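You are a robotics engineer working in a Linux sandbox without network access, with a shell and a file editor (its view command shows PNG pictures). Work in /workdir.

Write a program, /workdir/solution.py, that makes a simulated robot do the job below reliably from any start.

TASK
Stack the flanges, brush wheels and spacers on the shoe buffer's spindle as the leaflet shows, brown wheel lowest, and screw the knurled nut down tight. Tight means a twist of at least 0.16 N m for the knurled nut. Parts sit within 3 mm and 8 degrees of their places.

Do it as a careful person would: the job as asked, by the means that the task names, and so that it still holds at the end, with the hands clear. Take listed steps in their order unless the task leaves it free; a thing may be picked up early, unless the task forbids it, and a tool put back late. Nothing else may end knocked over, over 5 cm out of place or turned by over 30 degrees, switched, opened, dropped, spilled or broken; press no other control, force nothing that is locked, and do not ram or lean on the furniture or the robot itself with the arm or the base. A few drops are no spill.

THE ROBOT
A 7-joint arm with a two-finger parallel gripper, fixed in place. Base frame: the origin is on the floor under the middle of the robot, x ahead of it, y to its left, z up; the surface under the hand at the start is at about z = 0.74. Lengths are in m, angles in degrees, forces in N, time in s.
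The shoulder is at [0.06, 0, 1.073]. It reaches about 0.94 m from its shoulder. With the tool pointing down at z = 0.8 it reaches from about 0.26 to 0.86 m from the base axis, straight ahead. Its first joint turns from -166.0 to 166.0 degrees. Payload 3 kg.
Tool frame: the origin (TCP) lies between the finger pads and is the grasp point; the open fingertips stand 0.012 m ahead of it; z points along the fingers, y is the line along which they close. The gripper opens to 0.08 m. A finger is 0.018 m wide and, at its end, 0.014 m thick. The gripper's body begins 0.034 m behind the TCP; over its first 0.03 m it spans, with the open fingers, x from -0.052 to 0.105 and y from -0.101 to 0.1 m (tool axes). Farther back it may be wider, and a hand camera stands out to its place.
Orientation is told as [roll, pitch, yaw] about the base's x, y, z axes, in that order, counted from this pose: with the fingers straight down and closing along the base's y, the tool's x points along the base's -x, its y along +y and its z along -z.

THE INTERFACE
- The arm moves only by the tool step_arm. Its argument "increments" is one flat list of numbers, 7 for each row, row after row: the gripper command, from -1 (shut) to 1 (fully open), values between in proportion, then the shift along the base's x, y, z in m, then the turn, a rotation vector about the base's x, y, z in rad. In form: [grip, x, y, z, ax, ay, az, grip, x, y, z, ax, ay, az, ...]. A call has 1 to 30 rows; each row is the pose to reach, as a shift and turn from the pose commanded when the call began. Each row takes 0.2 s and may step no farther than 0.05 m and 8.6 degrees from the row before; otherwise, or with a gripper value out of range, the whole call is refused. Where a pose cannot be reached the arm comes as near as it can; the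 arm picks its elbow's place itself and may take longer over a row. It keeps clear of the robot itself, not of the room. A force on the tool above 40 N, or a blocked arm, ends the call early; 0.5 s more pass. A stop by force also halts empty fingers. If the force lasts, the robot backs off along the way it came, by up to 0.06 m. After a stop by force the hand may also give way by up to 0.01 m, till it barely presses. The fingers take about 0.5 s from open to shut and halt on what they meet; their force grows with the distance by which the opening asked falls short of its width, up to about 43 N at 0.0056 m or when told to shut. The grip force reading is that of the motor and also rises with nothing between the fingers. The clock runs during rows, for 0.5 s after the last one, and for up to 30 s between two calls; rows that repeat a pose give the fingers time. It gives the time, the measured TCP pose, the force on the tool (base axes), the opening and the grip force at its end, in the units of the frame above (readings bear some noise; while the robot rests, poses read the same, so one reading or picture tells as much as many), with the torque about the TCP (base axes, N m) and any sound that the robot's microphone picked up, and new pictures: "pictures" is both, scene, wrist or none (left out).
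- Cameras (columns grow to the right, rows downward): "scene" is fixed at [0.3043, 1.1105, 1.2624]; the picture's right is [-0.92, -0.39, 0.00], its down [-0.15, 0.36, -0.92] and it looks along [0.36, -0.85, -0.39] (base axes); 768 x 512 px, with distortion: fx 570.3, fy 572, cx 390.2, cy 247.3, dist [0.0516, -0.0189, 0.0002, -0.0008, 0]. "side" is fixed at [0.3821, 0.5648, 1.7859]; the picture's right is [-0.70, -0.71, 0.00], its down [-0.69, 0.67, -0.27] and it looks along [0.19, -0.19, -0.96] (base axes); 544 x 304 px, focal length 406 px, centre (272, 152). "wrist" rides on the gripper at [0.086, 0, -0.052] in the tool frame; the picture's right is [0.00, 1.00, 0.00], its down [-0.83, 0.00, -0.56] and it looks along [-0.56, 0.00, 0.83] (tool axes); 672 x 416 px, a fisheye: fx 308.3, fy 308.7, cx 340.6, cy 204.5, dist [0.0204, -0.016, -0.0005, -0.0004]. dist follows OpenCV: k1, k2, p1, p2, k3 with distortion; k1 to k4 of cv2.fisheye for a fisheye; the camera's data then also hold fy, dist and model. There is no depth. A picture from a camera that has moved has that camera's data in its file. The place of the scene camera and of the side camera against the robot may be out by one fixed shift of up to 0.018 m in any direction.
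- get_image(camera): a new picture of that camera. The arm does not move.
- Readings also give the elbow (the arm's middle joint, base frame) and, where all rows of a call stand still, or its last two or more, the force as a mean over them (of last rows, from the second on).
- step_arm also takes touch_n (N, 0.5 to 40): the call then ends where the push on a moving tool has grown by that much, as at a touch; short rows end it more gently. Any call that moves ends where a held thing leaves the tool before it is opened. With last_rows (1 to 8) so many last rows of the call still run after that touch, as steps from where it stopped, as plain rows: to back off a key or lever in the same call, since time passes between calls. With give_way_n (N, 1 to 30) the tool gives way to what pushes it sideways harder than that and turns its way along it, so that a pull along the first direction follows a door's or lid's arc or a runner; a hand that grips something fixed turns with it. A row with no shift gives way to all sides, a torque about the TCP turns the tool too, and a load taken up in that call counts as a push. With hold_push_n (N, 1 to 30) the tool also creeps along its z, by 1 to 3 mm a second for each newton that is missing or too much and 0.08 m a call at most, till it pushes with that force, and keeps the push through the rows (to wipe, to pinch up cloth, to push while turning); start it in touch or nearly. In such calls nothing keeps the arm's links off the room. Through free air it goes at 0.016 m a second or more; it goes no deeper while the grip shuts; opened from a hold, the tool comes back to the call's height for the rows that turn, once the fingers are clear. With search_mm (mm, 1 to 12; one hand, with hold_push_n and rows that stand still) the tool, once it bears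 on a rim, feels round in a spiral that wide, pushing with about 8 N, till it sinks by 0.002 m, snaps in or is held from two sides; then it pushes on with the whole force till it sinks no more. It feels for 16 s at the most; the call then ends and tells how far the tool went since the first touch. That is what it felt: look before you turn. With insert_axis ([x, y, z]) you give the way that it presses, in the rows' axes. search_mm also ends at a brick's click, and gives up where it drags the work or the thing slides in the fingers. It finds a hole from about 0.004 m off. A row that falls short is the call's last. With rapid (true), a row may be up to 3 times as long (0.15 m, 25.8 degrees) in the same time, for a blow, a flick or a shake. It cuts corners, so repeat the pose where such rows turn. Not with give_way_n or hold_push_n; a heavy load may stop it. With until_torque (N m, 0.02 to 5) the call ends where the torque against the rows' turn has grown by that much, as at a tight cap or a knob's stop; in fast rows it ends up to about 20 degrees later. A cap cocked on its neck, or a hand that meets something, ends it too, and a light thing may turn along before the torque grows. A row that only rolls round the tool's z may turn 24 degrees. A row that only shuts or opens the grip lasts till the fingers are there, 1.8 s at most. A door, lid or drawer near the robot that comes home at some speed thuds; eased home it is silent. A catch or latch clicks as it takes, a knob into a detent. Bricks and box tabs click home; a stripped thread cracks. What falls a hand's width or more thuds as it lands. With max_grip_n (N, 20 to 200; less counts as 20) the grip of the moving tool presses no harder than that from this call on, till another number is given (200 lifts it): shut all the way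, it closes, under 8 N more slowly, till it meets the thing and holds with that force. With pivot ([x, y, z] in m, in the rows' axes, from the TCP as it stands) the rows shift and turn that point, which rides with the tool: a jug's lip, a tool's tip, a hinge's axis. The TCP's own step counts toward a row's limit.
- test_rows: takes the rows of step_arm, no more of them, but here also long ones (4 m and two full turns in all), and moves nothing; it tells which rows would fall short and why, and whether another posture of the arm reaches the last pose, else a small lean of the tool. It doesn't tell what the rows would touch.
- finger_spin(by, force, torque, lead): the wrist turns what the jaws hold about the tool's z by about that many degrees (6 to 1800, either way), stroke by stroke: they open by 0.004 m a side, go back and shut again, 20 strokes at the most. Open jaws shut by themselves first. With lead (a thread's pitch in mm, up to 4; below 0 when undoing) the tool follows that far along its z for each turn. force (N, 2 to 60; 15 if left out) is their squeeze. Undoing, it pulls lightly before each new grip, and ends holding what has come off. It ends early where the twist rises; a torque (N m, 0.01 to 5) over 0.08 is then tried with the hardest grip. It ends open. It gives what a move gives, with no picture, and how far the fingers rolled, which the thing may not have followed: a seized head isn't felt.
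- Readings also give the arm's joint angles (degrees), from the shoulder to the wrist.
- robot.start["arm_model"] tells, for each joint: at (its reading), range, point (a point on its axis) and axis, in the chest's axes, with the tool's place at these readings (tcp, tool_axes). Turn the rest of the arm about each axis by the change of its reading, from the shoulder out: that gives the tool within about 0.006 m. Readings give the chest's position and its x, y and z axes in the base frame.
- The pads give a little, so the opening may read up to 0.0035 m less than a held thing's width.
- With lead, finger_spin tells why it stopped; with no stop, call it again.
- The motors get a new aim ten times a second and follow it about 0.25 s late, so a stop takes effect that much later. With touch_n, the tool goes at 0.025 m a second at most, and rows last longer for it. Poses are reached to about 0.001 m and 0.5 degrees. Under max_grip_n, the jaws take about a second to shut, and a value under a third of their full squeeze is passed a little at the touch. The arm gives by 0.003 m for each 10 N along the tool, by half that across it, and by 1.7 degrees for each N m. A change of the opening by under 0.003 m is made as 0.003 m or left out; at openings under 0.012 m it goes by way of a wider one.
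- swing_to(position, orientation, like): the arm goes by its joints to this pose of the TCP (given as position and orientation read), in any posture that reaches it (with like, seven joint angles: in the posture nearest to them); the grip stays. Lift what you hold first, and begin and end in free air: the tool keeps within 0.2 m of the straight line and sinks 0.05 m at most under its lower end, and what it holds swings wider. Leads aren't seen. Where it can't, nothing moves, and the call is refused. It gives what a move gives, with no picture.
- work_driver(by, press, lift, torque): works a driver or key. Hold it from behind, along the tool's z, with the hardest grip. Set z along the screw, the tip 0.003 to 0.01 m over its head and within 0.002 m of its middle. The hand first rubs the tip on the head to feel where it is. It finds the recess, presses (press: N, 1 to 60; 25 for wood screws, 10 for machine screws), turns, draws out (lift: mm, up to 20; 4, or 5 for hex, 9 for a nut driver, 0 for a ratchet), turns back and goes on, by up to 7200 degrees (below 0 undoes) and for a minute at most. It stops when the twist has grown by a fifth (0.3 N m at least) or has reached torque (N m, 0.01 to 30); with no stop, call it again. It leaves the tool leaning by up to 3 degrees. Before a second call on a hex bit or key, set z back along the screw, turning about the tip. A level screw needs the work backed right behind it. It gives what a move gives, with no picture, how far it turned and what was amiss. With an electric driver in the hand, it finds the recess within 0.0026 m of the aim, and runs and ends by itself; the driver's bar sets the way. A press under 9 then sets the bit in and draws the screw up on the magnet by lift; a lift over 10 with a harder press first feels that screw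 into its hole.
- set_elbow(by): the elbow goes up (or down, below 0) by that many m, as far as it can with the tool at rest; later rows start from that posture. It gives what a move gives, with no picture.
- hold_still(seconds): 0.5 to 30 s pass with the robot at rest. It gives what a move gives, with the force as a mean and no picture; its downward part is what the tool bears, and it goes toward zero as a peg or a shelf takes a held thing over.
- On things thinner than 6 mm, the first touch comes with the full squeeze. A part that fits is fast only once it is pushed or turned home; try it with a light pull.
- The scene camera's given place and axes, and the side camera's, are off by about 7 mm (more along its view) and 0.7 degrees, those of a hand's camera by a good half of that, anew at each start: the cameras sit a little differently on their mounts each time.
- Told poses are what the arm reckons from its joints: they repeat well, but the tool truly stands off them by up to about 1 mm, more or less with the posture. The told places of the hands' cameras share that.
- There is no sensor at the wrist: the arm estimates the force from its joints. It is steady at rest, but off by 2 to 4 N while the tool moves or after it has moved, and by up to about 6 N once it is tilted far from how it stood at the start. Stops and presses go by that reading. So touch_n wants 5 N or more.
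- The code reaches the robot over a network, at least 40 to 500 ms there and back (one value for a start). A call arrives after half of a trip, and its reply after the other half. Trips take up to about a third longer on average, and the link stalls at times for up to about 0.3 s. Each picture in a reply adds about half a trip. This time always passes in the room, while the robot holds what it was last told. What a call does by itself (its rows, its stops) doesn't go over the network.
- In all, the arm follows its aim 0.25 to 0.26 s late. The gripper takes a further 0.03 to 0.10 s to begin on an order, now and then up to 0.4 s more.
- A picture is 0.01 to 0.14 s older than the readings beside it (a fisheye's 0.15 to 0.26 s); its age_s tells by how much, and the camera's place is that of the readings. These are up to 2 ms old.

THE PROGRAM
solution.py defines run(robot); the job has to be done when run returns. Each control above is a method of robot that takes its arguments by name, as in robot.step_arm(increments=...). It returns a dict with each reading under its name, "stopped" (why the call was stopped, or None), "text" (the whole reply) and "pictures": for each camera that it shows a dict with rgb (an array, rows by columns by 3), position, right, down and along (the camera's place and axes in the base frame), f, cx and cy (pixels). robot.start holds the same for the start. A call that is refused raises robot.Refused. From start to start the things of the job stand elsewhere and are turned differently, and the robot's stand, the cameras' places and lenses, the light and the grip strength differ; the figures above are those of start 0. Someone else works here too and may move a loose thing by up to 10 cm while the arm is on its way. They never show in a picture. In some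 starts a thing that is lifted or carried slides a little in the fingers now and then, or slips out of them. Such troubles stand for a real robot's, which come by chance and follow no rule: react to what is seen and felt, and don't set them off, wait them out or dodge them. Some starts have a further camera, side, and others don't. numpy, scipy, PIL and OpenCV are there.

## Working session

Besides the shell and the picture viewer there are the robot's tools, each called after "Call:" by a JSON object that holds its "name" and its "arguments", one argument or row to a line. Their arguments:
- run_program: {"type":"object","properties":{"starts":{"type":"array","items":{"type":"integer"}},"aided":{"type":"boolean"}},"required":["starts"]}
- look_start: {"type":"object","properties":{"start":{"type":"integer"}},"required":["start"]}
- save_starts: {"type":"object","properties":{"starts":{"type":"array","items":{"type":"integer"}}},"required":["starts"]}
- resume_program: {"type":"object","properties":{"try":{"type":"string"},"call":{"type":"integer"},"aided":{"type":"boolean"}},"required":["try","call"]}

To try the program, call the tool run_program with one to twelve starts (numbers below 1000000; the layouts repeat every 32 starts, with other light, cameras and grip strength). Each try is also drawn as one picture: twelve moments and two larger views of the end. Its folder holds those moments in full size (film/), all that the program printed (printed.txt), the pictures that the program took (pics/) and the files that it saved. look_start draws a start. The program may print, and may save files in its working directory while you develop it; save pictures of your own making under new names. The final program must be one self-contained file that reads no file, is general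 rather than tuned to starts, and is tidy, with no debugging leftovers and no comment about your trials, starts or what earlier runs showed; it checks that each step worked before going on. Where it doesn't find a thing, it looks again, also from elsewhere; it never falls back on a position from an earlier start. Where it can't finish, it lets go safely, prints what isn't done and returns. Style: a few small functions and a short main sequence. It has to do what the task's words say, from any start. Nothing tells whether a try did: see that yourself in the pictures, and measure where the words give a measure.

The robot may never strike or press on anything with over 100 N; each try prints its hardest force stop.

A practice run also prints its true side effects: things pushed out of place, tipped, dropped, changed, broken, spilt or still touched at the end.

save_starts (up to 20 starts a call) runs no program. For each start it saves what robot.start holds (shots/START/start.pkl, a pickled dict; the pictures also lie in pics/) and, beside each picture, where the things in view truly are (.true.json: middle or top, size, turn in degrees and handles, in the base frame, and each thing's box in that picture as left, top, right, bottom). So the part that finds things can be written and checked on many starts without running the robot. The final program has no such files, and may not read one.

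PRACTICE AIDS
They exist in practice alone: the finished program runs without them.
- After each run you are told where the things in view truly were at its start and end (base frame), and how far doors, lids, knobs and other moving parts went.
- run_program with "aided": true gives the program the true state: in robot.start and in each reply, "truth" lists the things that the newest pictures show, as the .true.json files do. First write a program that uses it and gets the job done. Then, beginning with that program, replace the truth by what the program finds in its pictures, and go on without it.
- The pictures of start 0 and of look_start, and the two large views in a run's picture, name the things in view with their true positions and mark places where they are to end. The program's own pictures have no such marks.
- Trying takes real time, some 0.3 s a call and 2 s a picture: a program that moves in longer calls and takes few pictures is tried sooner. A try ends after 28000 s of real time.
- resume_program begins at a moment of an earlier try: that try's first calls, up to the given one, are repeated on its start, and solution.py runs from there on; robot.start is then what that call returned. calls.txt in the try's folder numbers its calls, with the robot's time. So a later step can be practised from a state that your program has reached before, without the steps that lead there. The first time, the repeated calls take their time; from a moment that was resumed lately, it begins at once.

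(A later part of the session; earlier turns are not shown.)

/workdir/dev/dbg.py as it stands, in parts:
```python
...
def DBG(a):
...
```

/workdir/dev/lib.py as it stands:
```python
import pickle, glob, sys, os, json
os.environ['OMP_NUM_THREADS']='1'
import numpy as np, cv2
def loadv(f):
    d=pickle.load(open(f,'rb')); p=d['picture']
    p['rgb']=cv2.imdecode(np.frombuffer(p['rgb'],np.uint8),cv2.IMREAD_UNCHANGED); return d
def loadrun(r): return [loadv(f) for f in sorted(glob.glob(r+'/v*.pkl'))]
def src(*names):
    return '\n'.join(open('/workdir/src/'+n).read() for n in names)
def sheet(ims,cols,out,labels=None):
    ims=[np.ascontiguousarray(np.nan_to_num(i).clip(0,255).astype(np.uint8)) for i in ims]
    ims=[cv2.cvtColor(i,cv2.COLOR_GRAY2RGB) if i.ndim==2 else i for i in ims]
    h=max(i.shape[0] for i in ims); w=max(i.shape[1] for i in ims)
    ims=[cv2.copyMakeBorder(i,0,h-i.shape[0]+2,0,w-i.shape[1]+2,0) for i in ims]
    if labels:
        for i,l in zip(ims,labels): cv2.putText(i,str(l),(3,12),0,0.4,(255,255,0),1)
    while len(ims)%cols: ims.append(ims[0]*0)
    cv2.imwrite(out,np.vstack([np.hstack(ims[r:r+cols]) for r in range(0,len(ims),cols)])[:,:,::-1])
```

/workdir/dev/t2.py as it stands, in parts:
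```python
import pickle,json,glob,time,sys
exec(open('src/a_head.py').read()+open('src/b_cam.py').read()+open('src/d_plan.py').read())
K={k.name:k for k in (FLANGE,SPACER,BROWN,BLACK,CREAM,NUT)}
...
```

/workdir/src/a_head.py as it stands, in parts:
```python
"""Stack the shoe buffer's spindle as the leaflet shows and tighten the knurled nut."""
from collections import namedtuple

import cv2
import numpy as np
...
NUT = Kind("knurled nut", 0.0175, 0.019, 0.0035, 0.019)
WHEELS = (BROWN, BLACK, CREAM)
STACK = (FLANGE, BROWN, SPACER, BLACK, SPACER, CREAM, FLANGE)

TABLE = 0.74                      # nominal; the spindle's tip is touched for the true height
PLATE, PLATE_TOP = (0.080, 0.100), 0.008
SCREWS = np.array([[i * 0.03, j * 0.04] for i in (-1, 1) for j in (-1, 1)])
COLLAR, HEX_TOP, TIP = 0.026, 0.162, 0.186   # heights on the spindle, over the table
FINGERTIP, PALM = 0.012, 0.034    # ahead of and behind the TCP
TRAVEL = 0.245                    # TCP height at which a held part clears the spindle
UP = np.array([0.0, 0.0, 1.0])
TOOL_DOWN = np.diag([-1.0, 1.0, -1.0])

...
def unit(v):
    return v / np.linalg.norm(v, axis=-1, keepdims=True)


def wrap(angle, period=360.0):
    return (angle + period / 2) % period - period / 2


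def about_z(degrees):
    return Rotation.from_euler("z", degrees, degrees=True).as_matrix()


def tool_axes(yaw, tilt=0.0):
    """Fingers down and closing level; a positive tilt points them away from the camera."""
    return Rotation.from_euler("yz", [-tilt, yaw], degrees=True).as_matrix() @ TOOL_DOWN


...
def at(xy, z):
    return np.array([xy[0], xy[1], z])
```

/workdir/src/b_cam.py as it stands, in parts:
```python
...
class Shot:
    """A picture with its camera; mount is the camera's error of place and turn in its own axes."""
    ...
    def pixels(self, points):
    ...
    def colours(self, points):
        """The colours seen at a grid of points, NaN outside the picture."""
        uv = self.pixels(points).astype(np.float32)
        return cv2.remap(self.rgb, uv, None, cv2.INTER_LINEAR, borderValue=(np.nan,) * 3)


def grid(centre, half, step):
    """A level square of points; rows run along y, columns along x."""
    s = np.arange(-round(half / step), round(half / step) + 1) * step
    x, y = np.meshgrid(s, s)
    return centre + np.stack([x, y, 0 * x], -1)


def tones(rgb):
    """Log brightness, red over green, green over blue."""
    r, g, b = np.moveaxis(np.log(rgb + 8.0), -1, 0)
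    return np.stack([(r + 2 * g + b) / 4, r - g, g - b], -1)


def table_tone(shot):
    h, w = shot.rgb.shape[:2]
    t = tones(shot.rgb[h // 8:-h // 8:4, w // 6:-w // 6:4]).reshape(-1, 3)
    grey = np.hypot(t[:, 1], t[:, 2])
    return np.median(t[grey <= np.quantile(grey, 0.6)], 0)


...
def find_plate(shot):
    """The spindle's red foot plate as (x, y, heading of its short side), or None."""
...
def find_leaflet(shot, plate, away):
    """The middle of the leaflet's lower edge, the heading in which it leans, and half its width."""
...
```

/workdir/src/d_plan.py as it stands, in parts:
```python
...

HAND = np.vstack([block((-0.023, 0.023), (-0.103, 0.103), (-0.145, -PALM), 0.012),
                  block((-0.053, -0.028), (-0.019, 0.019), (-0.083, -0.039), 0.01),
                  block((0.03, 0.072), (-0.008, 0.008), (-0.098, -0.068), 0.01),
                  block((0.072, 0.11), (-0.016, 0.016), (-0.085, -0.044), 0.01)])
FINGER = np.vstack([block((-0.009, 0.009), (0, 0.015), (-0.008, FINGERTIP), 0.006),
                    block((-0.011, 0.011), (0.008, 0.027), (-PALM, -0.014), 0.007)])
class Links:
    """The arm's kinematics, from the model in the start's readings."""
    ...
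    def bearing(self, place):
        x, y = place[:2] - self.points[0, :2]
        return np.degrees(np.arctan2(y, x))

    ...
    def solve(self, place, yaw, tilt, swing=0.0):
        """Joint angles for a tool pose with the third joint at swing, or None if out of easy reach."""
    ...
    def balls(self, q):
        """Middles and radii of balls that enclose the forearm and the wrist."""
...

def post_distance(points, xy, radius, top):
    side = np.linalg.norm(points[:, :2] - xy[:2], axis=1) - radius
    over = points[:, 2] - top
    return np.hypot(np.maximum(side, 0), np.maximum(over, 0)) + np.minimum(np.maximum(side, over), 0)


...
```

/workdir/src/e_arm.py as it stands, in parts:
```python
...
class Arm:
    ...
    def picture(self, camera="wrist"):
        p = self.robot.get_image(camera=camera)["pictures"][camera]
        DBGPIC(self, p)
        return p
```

View /workdir/dev/a.png

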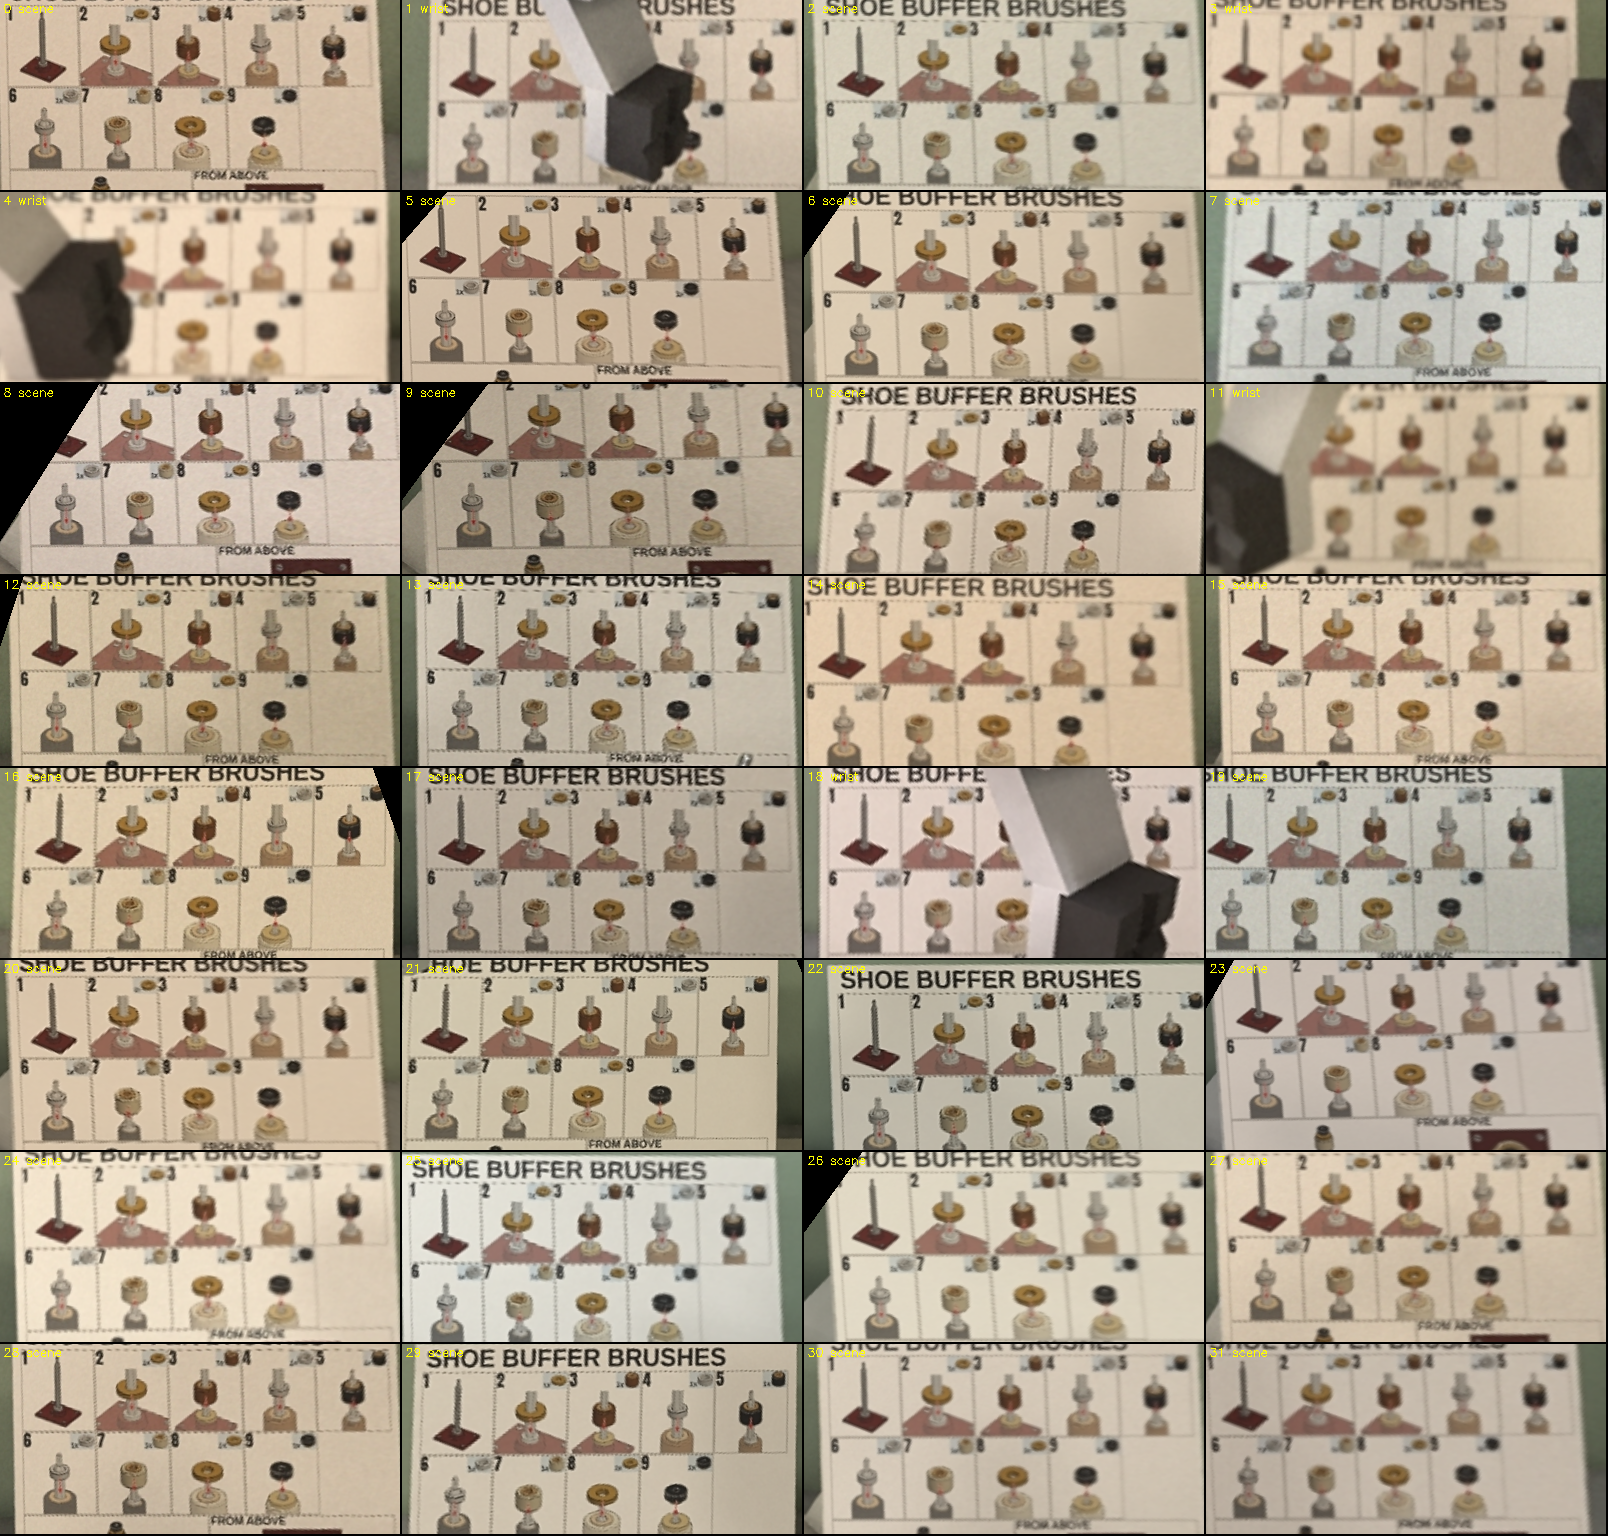

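```bash
cd /workdir/dev && cat >> lib.py <<'EOF'
def truth(s):
    out=[]
    for f in glob.glob(f'/workdir/shots/{s%32}/pics/000_*.true.json'):
        for t in json.load(open(f))['things']:
            if t['name']!='leaflet' and not any(u['centre']==t['centre'] for u in out): out.append(t)
    return out
EOF
sed -i "s#    tr=\[t for t in json.load.*#    tr=truth(s)#" t8.py && python3 t8.py
```

```text
black brush wheel      88 [-0.28 -0.17  0.07  0.21  0.25] [0.02 0.16 0.19 0.23 0.23] [0.01 0.2  0.29 0.34 0.34]
black brush wheel rim  87 [-1.5  -1.45 -1.14 -0.78 -0.68] [0.02 0.02 0.04 0.1  0.13] [-0.01 -0.01  0.02  0.1   0.14]
brass flange           176 [-0.56 -0.49 -0.3   0.33  0.5 ] [-0.03  0.07  0.25  0.28  0.3 ] [0.04 0.28 0.7  0.78 0.8 ]
brown brush wheel      76 [-0.23 -0.19  0.02  0.21  0.25] [0.18 0.18 0.21 0.23 0.23] [0.23 0.26 0.31 0.33 0.34]
brown brush wheel rim  74 [-1.1  -0.94 -0.7  -0.49 -0.38] [0.15 0.32 0.36 0.38 0.39] [0.13 0.27 0.39 0.44 0.44]
cream wool wheel       71 [-0.2  -0.16  0.01  0.19  0.21] [0.1  0.18 0.2  0.23 0.23] [0.09 0.26 0.31 0.34 0.34]
cream wool wheel rim   69 [-0.37 -0.31 -0.07  0.11  0.16] [0.05 0.05 0.07 0.08 0.08] [0.09 0.1  0.11 0.14 0.14]
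knurled nut            76 [-1.12 -1.08 -0.87 -0.33 -0.28] [0.01 0.01 0.03 0.05 0.05] [-0.03 -0.03  0.01  0.03  0.04]
spacer                 174 [-0.36 -0.09  0.2   0.66  0.91] [-0.06 -0.05  0.02  0.05  0.06] [-0.1  -0.08  0.01  0.05  0.05]
```

```bash
cd /workdir && python3 - <<'EOF'
s=open('src/a_head.py').read()
a=s.index('Kind = '); b=s.index('WHEELS = ')
s=s[:a]+'''# Sizes in m. rim: radius of the top face; grip: height of the TCP over the part's foot;
# face, bristles: tones against the table's.
Kind = namedtuple("Kind", "name radius height rim bore grip face bristles")
TAN = (0.0, 0.2, 0.29)
FLANGE = Kind("brass flange", 0.022, 0.008, 0.022, 0.0083, 0.0138, (0.0, 0.22, 0.62), None)
SPACER = Kind("spacer", 0.014, 0.010, 0.014, 0.0083, 0.0142, (0.3, 0.0, 0.0), None)
BROWN = Kind("brown brush wheel", 0.028, 0.036, 0.0168, 0.0076, 0.031, TAN, (-0.7, 0.34, 0.37))
BLACK = Kind("black brush wheel", 0.028, 0.036, 0.0168, 0.0076, 0.031, TAN, (-1.15, 0.04, 0.02))
CREAM = Kind("cream wool wheel", 0.028, 0.036, 0.0168, 0.0076, 0.031, TAN, (-0.05, 0.07, 0.11))
NUT = Kind("knurled nut", 0.018, 0.019, 0.018, 0.004, 0.019, (-0.8, 0.03, 0.01), None)
'''+s[b:]
open('src/a_head.py','w').write(s)
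EOF
cat > src/c_parts.py <<'EOF'

def ring_map(shot, kind, centre, half, step):
    """For a level grid of places: how fully (up to 1) the edges of a part's top face show round each."""
    border = int(kind.rim / step) + 5
    points = grid(centre, half + border * step, step)
    rgb = shot.colours(points)
    dx, dy = (np.nan_to_num(cv2.Sobel(rgb, -1, i, 1 - i)) / 8 for i in (1, 0))
    pixel = np.linalg.norm(points - shot.place, axis=-1) / shot.picture["f"]
    strength = (dx * dx + dy * dy).sum(-1) + (FAINT * step / pixel) ** 2
    x, y, _ = np.moveaxis(grid(np.zeros(3), border * step, step), -1, 0)
    r, angle = np.hypot(x, y), np.arctan2(y, x)
    rings = sum(np.exp(-((r - radius) / (step + 0.0004)) ** 2) * share
                for radius, share in ((kind.rim, 1.0), (kind.bore, 1.3)))
    rings /= rings.sum()
    score = (cv2.filter2D((dx * dx - dy * dy).sum(-1) / strength, -1, rings * np.cos(2 * angle))
             + cv2.filter2D(2 * (dx * dy).sum(-1) / strength, -1, rings * np.sin(2 * angle)))
    return points[border:-border, border:-border], score[border:-border, border:-border]


def band_tone(shot, centre, inner, outer):
    angles = np.linspace(0, 2 * np.pi, 36, endpoint=False)
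    band = np.linspace(inner, outer, 3)[:, None, None] * np.c_[np.cos(angles), np.sin(angles), 0 * angles]
    return np.median(tones(shot.colours(centre + band)), (0, 1)) - table_tone(shot)


def has_colours(shot, kind, centre):
    def off(tone, wanted):
        return np.linalg.norm((tone - wanted) / (0.85, 0.2, 0.3))

    if not off(band_tone(shot, centre, kind.bore + 0.002, kind.rim - 0.0015), kind.face) < 1:
        return False
    bristles = band_tone(shot, centre, kind.rim + 0.003, kind.rim + 0.007)
    return kind not in WHEELS or kind == min(WHEELS, key=lambda wheel: off(bristles, wheel.bristles))
EOF
cat > dev/t9.py <<'EOF'
from lib import *
exec(src('a_head.py','b_cam.py','c_parts.py'))
np.set_printoptions(precision=2,suppress=True,linewidth=180)
O=pickle.load(open('obs2.pkl','rb'))
import collections,time
FAINT=float(sys.argv[1])
T=collections.defaultdict(list); F=collections.defaultdict(list); E=collections.defaultdict(list); ims=[];L=[]
for s,o in O.items():
    V=loadrun(f'/workdir/runs/006_start{s}'); X=o['full']; tr=truth(s)
    for i in (1,3,5):
        sh=Shot(V[i]['picture'],X[:6])
        for k in (FLANGE,SPACER,BROWN,BLACK,CREAM,NUT):
            if k not in (BLACK,CREAM): P,S=ring_map(sh,k,at(X[6:8],TABLE+k.height),0.42,0.001)
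            pk=(S==cv2.dilate(S,np.ones((15,15))))&(S>0.2)
            c=[(sc,p) for sc,p in zip(S[pk],P[pk]) if has_colours(sh,k,p)]
            mine=[np.array(t['centre'][:2]) for t in tr if t['name']==k.name]
            for m in mine:
                d=at(m,TABLE)-sh.place; uv=sh.pixels(at(m,TABLE+k.height))
                if -unit(d)[2]<0.6 or not (30<uv[0]<640 and 25<uv[1]<390) or (uv[1]>280 and abs(uv[0]-340)>90): continue
                h=[(sc,np.linalg.norm(p[:2]-m)) for sc,p in c if np.linalg.norm(p[:2]-m)<0.006]
                T[k.name].append(max(h)[0] if h else 0)
                if h: E[k.name].append(max(h)[1]*1000)
                if not h or max(h)[0]<0.4: ims.append(sh.colours(grid(at(m,TABLE+k.height),0.035,0.0006))); L.append(f'miss {s} {i} {k.name[:5]} {T[k.name][-1]:.2f}')
            f=[(sc,p) for sc,p in c if min(np.linalg.norm(p[:2]-m) for m in mine)>0.008]
            if f:
                sc,p=max(f,key=lambda x:x[0]); F[k.name].append(sc)
                if sc>0.42: ims.append(sh.colours(grid(p,0.035,0.0006))); L.append(f'F {s} {i} {k.name[:5]} {sc:.2f}')
            else: F[k.name].append(0)
for k in T: print('%-20s'%k,len(T[k]),np.quantile(T[k],[0,.1,.5,1]),np.quantile(F[k],[.5,.9,1]),np.quantile(E[k],[.5,.9,1]))
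print(len(ims)); sheet(ims[:60],10,'a.png',L)
EOF
cd dev && time python3 t9.py 8
```

```text
brass flange         51 [0.   0.65 0.75 0.93] [0.   0.45 0.71] [1.23 2.22 3.21]
spacer               52 [0.   0.71 0.84 0.96] [0.45 0.55 0.73] [1.51 2.18 3.21]
brown brush wheel    27 [0.79 0.81 0.86 0.91] [0.22 0.4  0.43] [1.14 2.23 2.81]
black brush wheel    24 [0.78 0.86 0.93 0.95] [0.   0.36 0.38] [1.14 1.79 2.3 ]
cream wool wheel     22 [0.23 0.56 0.64 0.7 ] [0.38 0.47 0.67] [1.33 2.2  2.73]
knurled nut          29 [0.46 0.53 0.7  0.79] [0.49 0.64 0.68] [1.04 1.99 2.46]
79
real	0m31.412s
user	0m31.538s
sys	0m0.462s
```

View /workdir/dev/a.png

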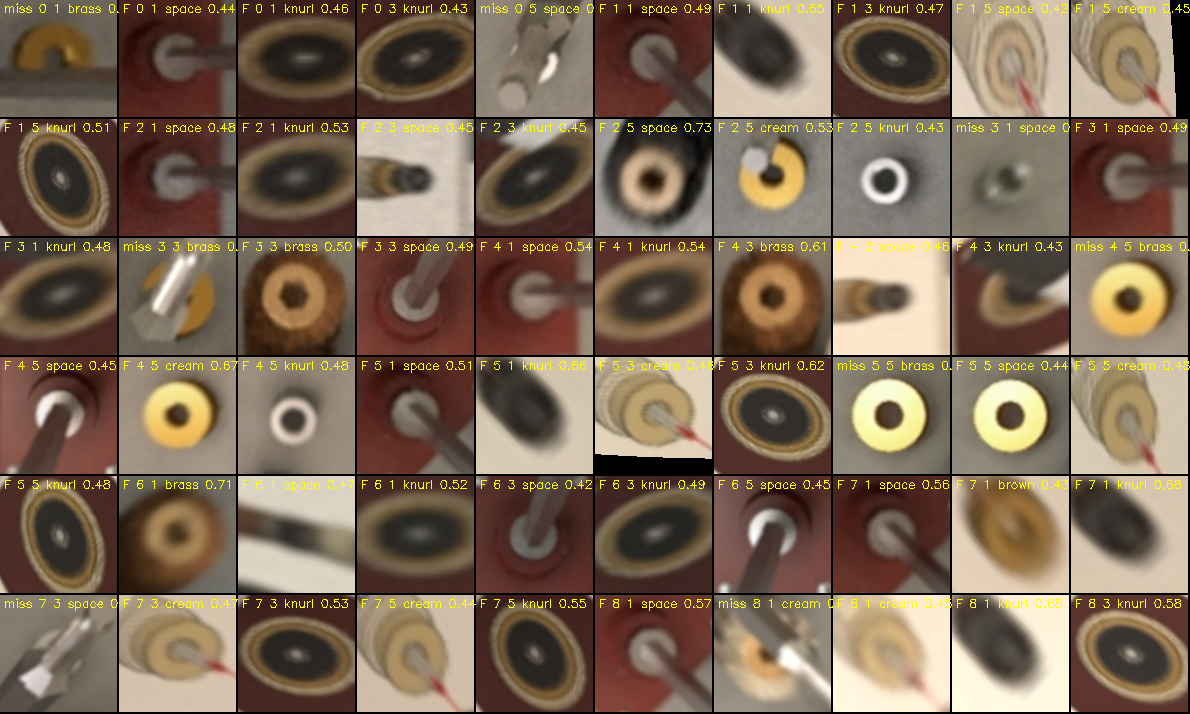

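```bash
cd /workdir && cat > src/c_parts.py <<'EOF'

def ring_map(shot, kind, centre, half, step):
    """For a level grid of places: how fully (up to 1) the edges of a part's top face show round each."""
    border = int(kind.rim / step) + 5
    points = grid(centre, half + border * step, step)
    rgb = shot.colours(points)
    dx, dy = (np.nan_to_num(cv2.Sobel(rgb, -1, i, 1 - i)) / 8 for i in (1, 0))
    pixel = np.linalg.norm(points - shot.place, axis=-1) / shot.picture["f"]
    strength = (dx * dx + dy * dy).sum(-1) + (FAINT * step / pixel) ** 2
    x, y, _ = np.moveaxis(grid(np.zeros(3), border * step, step), -1, 0)
    r, angle = np.hypot(x, y), np.arctan2(y, x)
    rings = sum(np.exp(-((r - radius) / (step + 0.0003)) ** 2) for radius in (kind.rim, kind.bore))
    rings /= rings.sum()
    score = (cv2.filter2D((dx * dx - dy * dy).sum(-1) / strength, -1, rings * np.cos(2 * angle))
             + cv2.filter2D(2 * (dx * dy).sum(-1) / strength, -1, rings * np.sin(2 * angle)))
    return points[border:-border, border:-border], score[border:-border, border:-border]


def fit_face(shot, kind, centre, half):
    """The best place for the middle of a part's top face near centre, and how well it fits."""
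    points, score = ring_map(shot, kind, centre, half, 0.00025)
    return points.reshape(-1, 3)[score.argmax()], score.max()


def bore_heading(shot, centre):
    """The heading of a corner of a wheel's six-sided bore."""
    points = grid(centre, 0.011, 0.00025)
    grey = cv2.GaussianBlur(shot.colours(points).mean(-1), (0, 0), 1.5)
    slope = np.nan_to_num(cv2.Sobel(grey, -1, 1, 0) + 1j * cv2.Sobel(grey, -1, 0, 1))
    spoke = (points - centre) @ [1, 1j, 0]
    edge = (np.abs(np.abs(spoke) - 0.0078) < 0.002) & (np.abs(np.angle(slope * spoke.conj())) < 0.7)
    return np.degrees(np.angle((np.abs(slope) * np.exp(6j * np.angle(slope)))[edge].sum())) / 6 + 30


def band_tone(shots, centre, inner, outer):
    angles = np.linspace(0, 2 * np.pi, 36, endpoint=False)
    band = np.linspace(inner, outer, 3)[:, None, None] * np.c_[np.cos(angles), np.sin(angles), 0 * angles]
    seen = np.array([tones(shot.colours(centre + band)) - table_tone(shot) for shot in shots])
    return np.nanmedian(seen.reshape(-1, 3), 0)


def has_colours(shots, kind, centre):
    def off(tone, wanted):
        return np.linalg.norm((tone - wanted) / (1.0, 0.22, 0.36))

    if off(band_tone(shots, centre, kind.bore + 0.002, kind.rim - 0.0015), kind.face) > 1:
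        return False
    bristles = band_tone(shots, centre, kind.rim + 0.003, kind.rim + 0.007)
    return kind not in WHEELS or kind == min(WHEELS, key=lambda wheel: off(bristles, wheel.bristles))


def in_view(shot, points, bench):
    """Which points lie well inside the picture, clear of the fingers, the spindle and the leaflet."""
    u, v = np.moveaxis(shot.pixels(points), -1, 0)
    ray = shot.place - points
    clear = (np.abs(u - 336) < 305) & (v > 15) & (v < 285) & (unit(ray)[..., 2] > 0.5)
    for rise in np.arange(0, 0.2, 0.02):
        on_ray = points + ray * rise / ray[..., 2:]
        clear &= bench.fixed_distance(on_ray) > 0.008
    return clear


def find_parts(shots, kinds, bench):
    """The loose parts of the given kinds, as far as the shots agree on them: (kind, middle of foot)."""
    step, found, candidates = 0.00125, [], []
    for kind in set(kinds):
        centre, total, count = at(bench.plate, TABLE + kind.height), 0, 0
        for shot in shots:
            points, score = ring_map(shot, kind, centre, 0.52, step)
            seen = cv2.resize(in_view(shot, points[::4, ::4], bench).astype(float), score.shape)
            total, count = total + seen * score, count + seen
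        score = total / (count + 0.4)
        peaks = (score == cv2.dilate(score, np.ones((15, 15)))) & (score > THR)
        for value, point in zip(score[peaks], points[peaks]):
            views = [shot for shot in shots if in_view(shot, point, bench)]
            if views and has_colours(views, kind, point):
                candidates.append((value, kind, at(point, TABLE)))
    wanted = list(kinds)
    for value, kind, foot in sorted(candidates, key=lambda c: -c[0]):
        if kind in wanted and all(np.linalg.norm(foot - other) > kind.rim + k.rim for k, other in found):
            wanted.remove(kind)
            found.append((kind, foot))
    CAND[:] = candidates
    return found
EOF
cat > dev/t10.py <<'EOF'
from lib import *
exec(src('a_head.py','b_cam.py','c_parts.py'))
np.set_printoptions(precision=2,suppress=True,linewidth=180)
O=pickle.load(open('obs2.pkl','rb'))
K={k.name:k for k in (FLANGE,SPACER,BROWN,BLACK,CREAM,NUT)}
for FAINT in (8,16,32):
  print(FAINT)
  for s,o in O.items():
    V=loadrun(f'/workdir/runs/006_start{s}'); X=o['full']; k=K[o['name']]; t=V[7]['tag'][1]
    c=at(X[12:14],TABLE+k.height); e=[];sc=[];an=[]
    for v in V[7:15]:
        sh=Shot(v['picture'],X[:6]); p,q=fit_face(sh,k,c+[0.0011,0.00037,0],0.006); a=sh.axes[:,0]
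        e.append([(p-c)@np.cross(a,UP),(p-c)@a]); sc.append(q)
        if k in WHEELS: an.append(wrap(bore_heading(sh,p)-t['yaw']-30,60))
    e=np.array(e)*1000
    print(s,k.name[:6],e[:4].mean(0),e[4:].mean(0),np.abs(e).max(0),'score %.2f %.2f'%(min(sc),max(sc)),np.array(an).round(1))
EOF
cd dev && time python3 t10.py
```

```text
8
0 brass  [-0.19 -0.04] [-0.06  0.07] [0.41 0.14] score 0.54 0.84 []
1 brass  [-0.31  0.06] [-0.02 -0.06] [0.65 0.4 ] score 0.63 0.81 []
2 black  [-0.26  0.1 ] [-0.01 -0.18] [0.74 0.36] score 0.69 0.88 [ 0.4 -0.6 -0.1  0.2 -0.4 -0.9 -0.5 -0.6]
3 cream  [-0.58  0.24] [-0.28 -0.05] [0.87 0.44] score 0.47 0.65 [ 0.5  0.5 -0.9  1.4 -1.  -1.2  0.   1. ]
4 brass  [-0.36  0.05] [ 0.1  -0.08] [0.5  0.19] score 0.65 0.86 []
5 brown  [-0.28 -0.  ] [-0.42 -0.14] [0.94 0.48] score 0.62 0.80 [ 0.8  0.4  0.9  1.3  0.6 -0.1 -0.2  0.6]
6 spacer [-0.44  0.12] [-0.05 -0.13] [0.54 0.37] score 0.70 0.95 []
7 spacer [-0.28 -0.05] [-0.09  0.01] [0.54 0.19] score 0.71 0.95 []
8 brass  [-0.22 -0.04] [-0.12  0.05] [0.46 0.31] score 0.68 0.87 []
9 spacer [-0.42 -0.06] [-0.23 -0.  ] [0.74 0.19] score 0.66 0.93 []
10 black  [-0.19 -0.02] [-0.07  0.05] [0.41 0.35] score 0.65 0.84 [-0.3 -0.1  0.2 -0.8 -0.1 -0.2  0.4  0. ]
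11 black  [-0.18 -0.02] [-0.01  0.09] [0.55 0.38] score 0.71 0.87 [ 0.  -0.1  0.4  0.2  0.3 -0.1  0.4  0.9]
16
0 brass  [-0.13 -0.05] [-0.06  0.07] [0.41 0.14] score 0.33 0.68 []
1 brass  [-0.25  0.04] [-0.02 -0.06] [0.42 0.4 ] score 0.42 0.65 []
2 black  [-0.22  0.06] [-0.05 -0.13] [0.57 0.36] score 0.54 0.79 [ 0.4 -0.6 -0.1  0.2 -0.5 -0.9 -0.6 -0.6]
3 cream  [-0.5   0.28] [-0.22 -0.07] [0.85 0.32] score 0.30 0.47 [ 0.5  0.4 -0.9  1.4 -1.  -1.2  0.   1. ]
4 brass  [-0.22  0.02] [ 0.1  -0.08] [0.36 0.31] score 0.43 0.68 []
5 brown  [-0.2   0.03] [-0.36 -0.17] [0.94 0.48] score 0.47 0.68 [ 0.9  0.4  0.9  1.3  0.6 -0.1 -0.2  0.6]
6 spacer [-0.44  0.12] [-0.05 -0.13] [0.55 0.37] score 0.52 0.86 []
7 spacer [-0.28 -0.05] [-0.04  0.05] [0.54 0.19] score 0.57 0.88 []
8 brass  [-0.1  -0.09] [-0.12  0.05] [0.46 0.31] score 0.48 0.73 []
9 spacer [-0.33 -0.08] [-0.12  0.07] [0.54 0.19] score 0.54 0.86 []
10 black  [-0.11 -0.14] [0.06 0.01] [0.38 0.35] score 0.50 0.73 [-0.3 -0.1  0.1 -0.8 -0.1 -0.2  0.4  0.1]
11 black  [-0.13 -0.06] [0.08 0.1 ] [0.55 0.38] score 0.51 0.74 [ 0.  -0.1  0.4  0.2  0.2 -0.1  0.4  0.9]
32
0 brass  [-0.14 -0.11] [ 0.06 -0.07] [0.41 0.33] score 0.16 0.43 []
1 brass  [-0.25  0.04] [-0.02 -0.06] [0.42 0.4 ] score 0.21 0.41 []
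2 black  [-0.22  0.06] [-0.   -0.09] [0.57 0.35] score 0.34 0.58 [ 0.4 -0.6 -0.1  0.2 -0.5 -0.9 -0.6 -0.6]
3 cream  [-0.37  0.3 ] [-0.22 -0.07] [0.85 0.42] score 0.14 0.27 [ 0.5  0.3 -0.9  1.4 -1.  -1.2  0.   1. ]
4 brass  [-0.18 -0.02] [ 0.14 -0.03] [0.36 0.31] score 0.22 0.41 []
5 brown  [-0.28 -0.  ] [-0.36 -0.17] [0.94 0.48] score 0.28 0.47 [ 0.8  0.4  0.9  1.3  0.6 -0.1 -0.2  0.6]
6 spacer [-0.44  0.12] [-0.01 -0.18] [0.55 0.37] score 0.30 0.65 []
7 spacer [-0.31  0.  ] [-0.04  0.05] [0.54 0.16] score 0.35 0.70 []
8 brass  [-0.1  -0.09] [-0.17  0.07] [0.46 0.31] score 0.27 0.49 []
9 spacer [-0.33 -0.08] [-0.12  0.07] [0.54 0.19] score 0.35 0.73 []
10 black  [-0.05 -0.07] [0.12 0.01] [0.38 0.41] score 0.30 0.52 [-0.3 -0.1  0.1 -0.8 -0.1 -0.2  0.4  0.1]
11 black  [ 0. -0.] [0.08 0.1 ] [0.32 0.38] score 0.26 0.48 [ 0.   0.   0.4  0.3  0.2 -0.1  0.4  0.9]
real	0m5.733s
user	0m5.644s
sys	0m0.076s
```

```bash
cd /workdir && python3 - <<'EOF'
import re
s=open('src/a_head.py').read()
a=s.index('TABLE = 0.74'); b=s.index('UP = ')
s=s[:a]+'''TABLE = 0.74
PLATE, PLATE_TOP = (0.080, 0.100), 0.008
SCREWS = np.array([[i * 0.03, j * 0.04] for i in (-1, 1) for j in (-1, 1)])
COLLAR, HEX_TOP, TIP = 0.026, 0.162, 0.186   # heights on the spindle, over the table
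FINGERTIP, PALM = 0.012, 0.034    # ahead of and behind the TCP
TRAVEL = 0.28                     # height of the TCP over the table at which all is clear
FAINT = 10.0                      # grey levels a pixel at which an edge counts by half
'''+s[b:]
open('src/a_head.py','w').write(s)
s=open('src/b_cam.py').read()
s=re.sub(r"    print\('DBG calib'.*\n","    LOG('calib', len(seen), len(fit.fun), np.round(fit.x, 4), np.median(np.abs(fit.fun)))  #DBG\n",s)
open('src/b_cam.py','w').write(s)
s=open('src/c_parts.py').read()
s=s.replace("score > THR","score > 0.3").replace("    CAND[:] = candidates\n","    LOGPARTS(found, candidates)  #DBG\n")
open('src/c_parts.py','w').write(s)
s=open('src/d_plan.py').read()
a=s.index('def post_distance')
s=s[:a]+'''def post_distance(points, xy, radius, height):
    side = np.linalg.norm(points[..., :2] - xy[:2], axis=-1) - radius
    over = points[..., 2] - TABLE - height
    return np.hypot(np.maximum(side, 0), np.maximum(over, 0)) + np.minimum(np.maximum(side, over), 0)


class Bench:
    """What is known of the things on the table, and of the hand camera's mount."""

    def __init__(self, plate):
        self.plate, self.mount, self.leaflet = plate, np.zeros(6), None
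        self.loose, self.seat = [], COLLAR

    def fixed_distance(self, points):
        """To the spindle with its plate and stack, and to the wedge under the leaflet."""
        local = (points - at(self.plate, TABLE + PLATE_TOP)) @ about_z(self.plate[2])
        local[..., :2] = np.abs(local[..., :2]) - np.divide(PLATE, 2)
        gaps = [np.linalg.norm(np.maximum(local, 0), axis=-1), post_distance(points, self.plate, 0.008, TIP),
                post_distance(points, self.plate, 0.03 if self.seat > 0.05 else 0.022, self.seat)]
        if self.leaflet is not None:
            foot, heading, half_width = self.leaflet
            back, side, up = np.moveaxis((points - foot) @ about_z(heading), -1, 0)
            gaps.append(np.max([0.42 * up - 0.91 * back, np.abs(side) - half_width, up - 0.27], axis=0))
        return np.min(gaps, axis=0)

    def distance(self, points, but):
        """To everything except a loose part that stands at but."""
        others = [post_distance(points, foot, kind.radius, kind.height)
                  for kind, foot in self.loose if np.linalg.norm(foot[:2] - but[:2]) > 0.012]
        return np.min([self.fixed_distance(points)] + others, axis=0)


Grasp = namedtuple("Grasp", "yaw tilt swing")


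def opening_for(kind):
    return 2 * kind.radius + 0.014


def grasp_place(kind, foot, grasp):
    """The TCP's place for gripping a part, with the fingertips just clear of the table."""
    lean = np.radians(abs(grasp.tilt))
    corner = FINGERTIP * np.cos(lean) + 0.009 * np.sin(lean)
    pad = np.array([np.clip(grasp.tilt / 5000, -0.004, 0.004), 0, 0.008])
    return at(foot - tool_axes(grasp.yaw, grasp.tilt) @ pad, foot[2] + kind.grip - FINGERTIP + corner)


def clearance(links, bench, kind, foot, grasp, lift):
    """The least gap round the robot, lift over its grasp; the hand and fingers are allowed closer."""
    place, axes = grasp_place(kind, foot, grasp) + UP * lift, tool_axes(grasp.yaw, grasp.tilt)
    q = links.solve(place, *grasp)
    if q is None:
        return -1.0
    middles, radii = links.balls(q)
    hand, finger = HAND @ axes.T + place, FINGER + [0, opening_for(kind) / 2, 0]
    fingers = np.vstack([finger, finger * [1, -1, 1]]) @ axes.T + place
    return min((bench.distance(middles, foot) - radii).min(), 1.5 * bench.distance(hand, foot).min(),
               2 * (hand[:, 2].min() - TABLE), 3 * bench.distance(fingers, foot).min())


def plan_grasp(links, bench, kind, foot):
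    """The plainest grasp with room to spare, else the roomiest; and its clearance."""
    best = (None, 0.0)
    options = product(range(-100, 191, 10), range(-42, 43, 6), (0, -35, 35, -70, 70))
    for turn, tilt, swing in sorted(options, key=lambda o: abs(o[0] - 30) / 40 + abs(o[1]) + abs(o[2]) / 2):
        grasp, gap = Grasp(links.bearing(foot) + turn, tilt, swing), 1.0
        for lift in (0, 0.03, 0.06, 0.1, 0.15, 0.2, 0.26):
            if gap > best[1]:
                gap = min(gap, clearance(links, bench, kind, foot, grasp, lift))
        if gap > best[1]:
            best = (grasp, gap)
        if best[1] > ROOMY:
            break
    return best
'''
s=s.replace('HAND = np','ROOMY = 0.015\nHAND = np')
open('src/d_plan.py','w').write(s)
s=open('src/a_head.py').read().replace("from collections import namedtuple\n","from collections import namedtuple\nfrom itertools import product\n")
open('src/a_head.py','w').write(s)
EOF
cat > dev/t11.py <<'EOF'
from lib import *
import time
LOG=LOGPARTS=lambda *a:None
exec(src('a_head.py','b_cam.py','c_parts.py','d_plan.py'))
K={k.name:k for k in (FLANGE,SPACER,BROWN,BLACK,CREAM,NUT)}
PL=pickle.load(open('plates.pkl','rb')) if os.path.exists('plates.pkl') else {}
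for s in map(int,sys.argv[1:]):
    st=pickle.load(open(f'/workdir/shots/{s}/start.pkl','rb')); links=Links(st)
    pl=PL.get(s,find_plate(Shot(st['pictures']['wrist']))); b=links.bearing(pl); away=b+wrap(pl[2]-b,180)
    B=Bench(pl); B.leaflet=find_leaflet(Shot(st['pictures']['side']),pl,away)
    B.loose=[(K[t['name']],at(t['centre'],TABLE)) for t in truth(s)]
    out=[]; t0=time.time()
    for k in STACK+(NUT,):
        c=[(plan_grasp(links,B,k,f),i,f) for i,(kk,f) in enumerate(B.loose) if kk==k]
        (g,gap),i,f=min(c,key=lambda x:x[0][1]) if min(x[0][1] for x in c)>0.003 else max(c,key=lambda x:x[0][1])
        if g is None: out.append(f'{k.name[:5]} NONE')
        elif g.tilt or g.swing or gap<ROOMY: out.append('%s(%d,%d,%d) %.0f'%(k.name[:5],round(g.yaw-links.bearing(f)),g.tilt,g.swing,gap*1000))
        del B.loose[i]; B.seat+=k.height
    print(s,'%.0fs'%(time.time()-t0),' | '.join(out),flush=True)
EOF
cd dev && (python3 t11.py $(seq 0 15) > o0.txt & python3 t11.py $(seq 16 31) > o1.txt; wait; cat o0.txt o1.txt)
```

```text
0 1s brass(10,-18,0) 15 | space(50,6,0) 16 | black(30,24,0) 58
1 3s space(80,12,0) 16 | black(180,-36,0) 69 | cream(30,18,0) 63
2 0s space(160,12,0) 16 | knurl(20,-12,0) 20
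3 0s knurl(120,12,0) 15
4 0s brass(10,-12,0) 18
5 5s black(10,30,70) 18 | cream(10,12,0) 61 | knurl(30,12,0) 82
6 1s brass(170,12,0) 16 | brass(20,-6,0) 17
7 6s brown(30,18,0) 82 | knurl NONE
8 2s brass(30,6,0) 29 | black(30,6,0) 90 | cream(30,0,-70) 20
9 0s space(30,-12,0) 17
10 0s knurl(20,-12,0) 17
11 5s brown(70,18,0) 17 | space(-10,0,-35) 7 | cream(10,18,0) 58
12 1s space(170,18,0) 16 | cream(-20,-6,0) 16
13 0s brown(-10,6,0) 19
14 0s brass(30,-6,0) 25 | space(20,-12,0) 19
15 1s brass(60,6,-35) 16 | knurl(0,24,0) 19
16 1s brass(10,-12,0) 18 | brown(60,24,0) 19
17 0s brown(-50,-6,0) 19
18 1s space(10,12,35) 15
19 1s black(-30,12,0) 17 | cream(70,6,0) 19 | knurl(30,6,0) 61
20 1s brass(-80,-12,0) 20 | brown(20,6,0) 20 | space(50,6,0) 18 | knurl(70,-6,0) 23
21 3s brass(30,-6,0) 20 | knurl(-100,30,-70) 7
22 0s brass(20,6,0) 17 | knurl(30,-18,0) 20
23 0s brass(30,-12,0) 15
24 0s black(50,-12,0) 16
25 0s black(0,-12,0) 15 | knurl(30,-6,0) 29
26 1s brass(90,12,0) 20 | knurl(30,18,0) 58
27 2s brown(20,18,0) 47 | space(40,-12,0) 15 | space(0,-18,0) 18 | cream(30,18,0) 82
28 2s space(30,0,-35) 16 | black(10,30,0) 34 | cream(30,6,0) 114
29 0s 
30 1s brown(50,24,0) 26 | space(0,6,0) 15 | space(80,-6,0) 17 | knurl(30,12,0) 67
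31 1s brown(40,6,0) 15 | cream(80,6,0) 16 | knurl(20,18,0) 23
```

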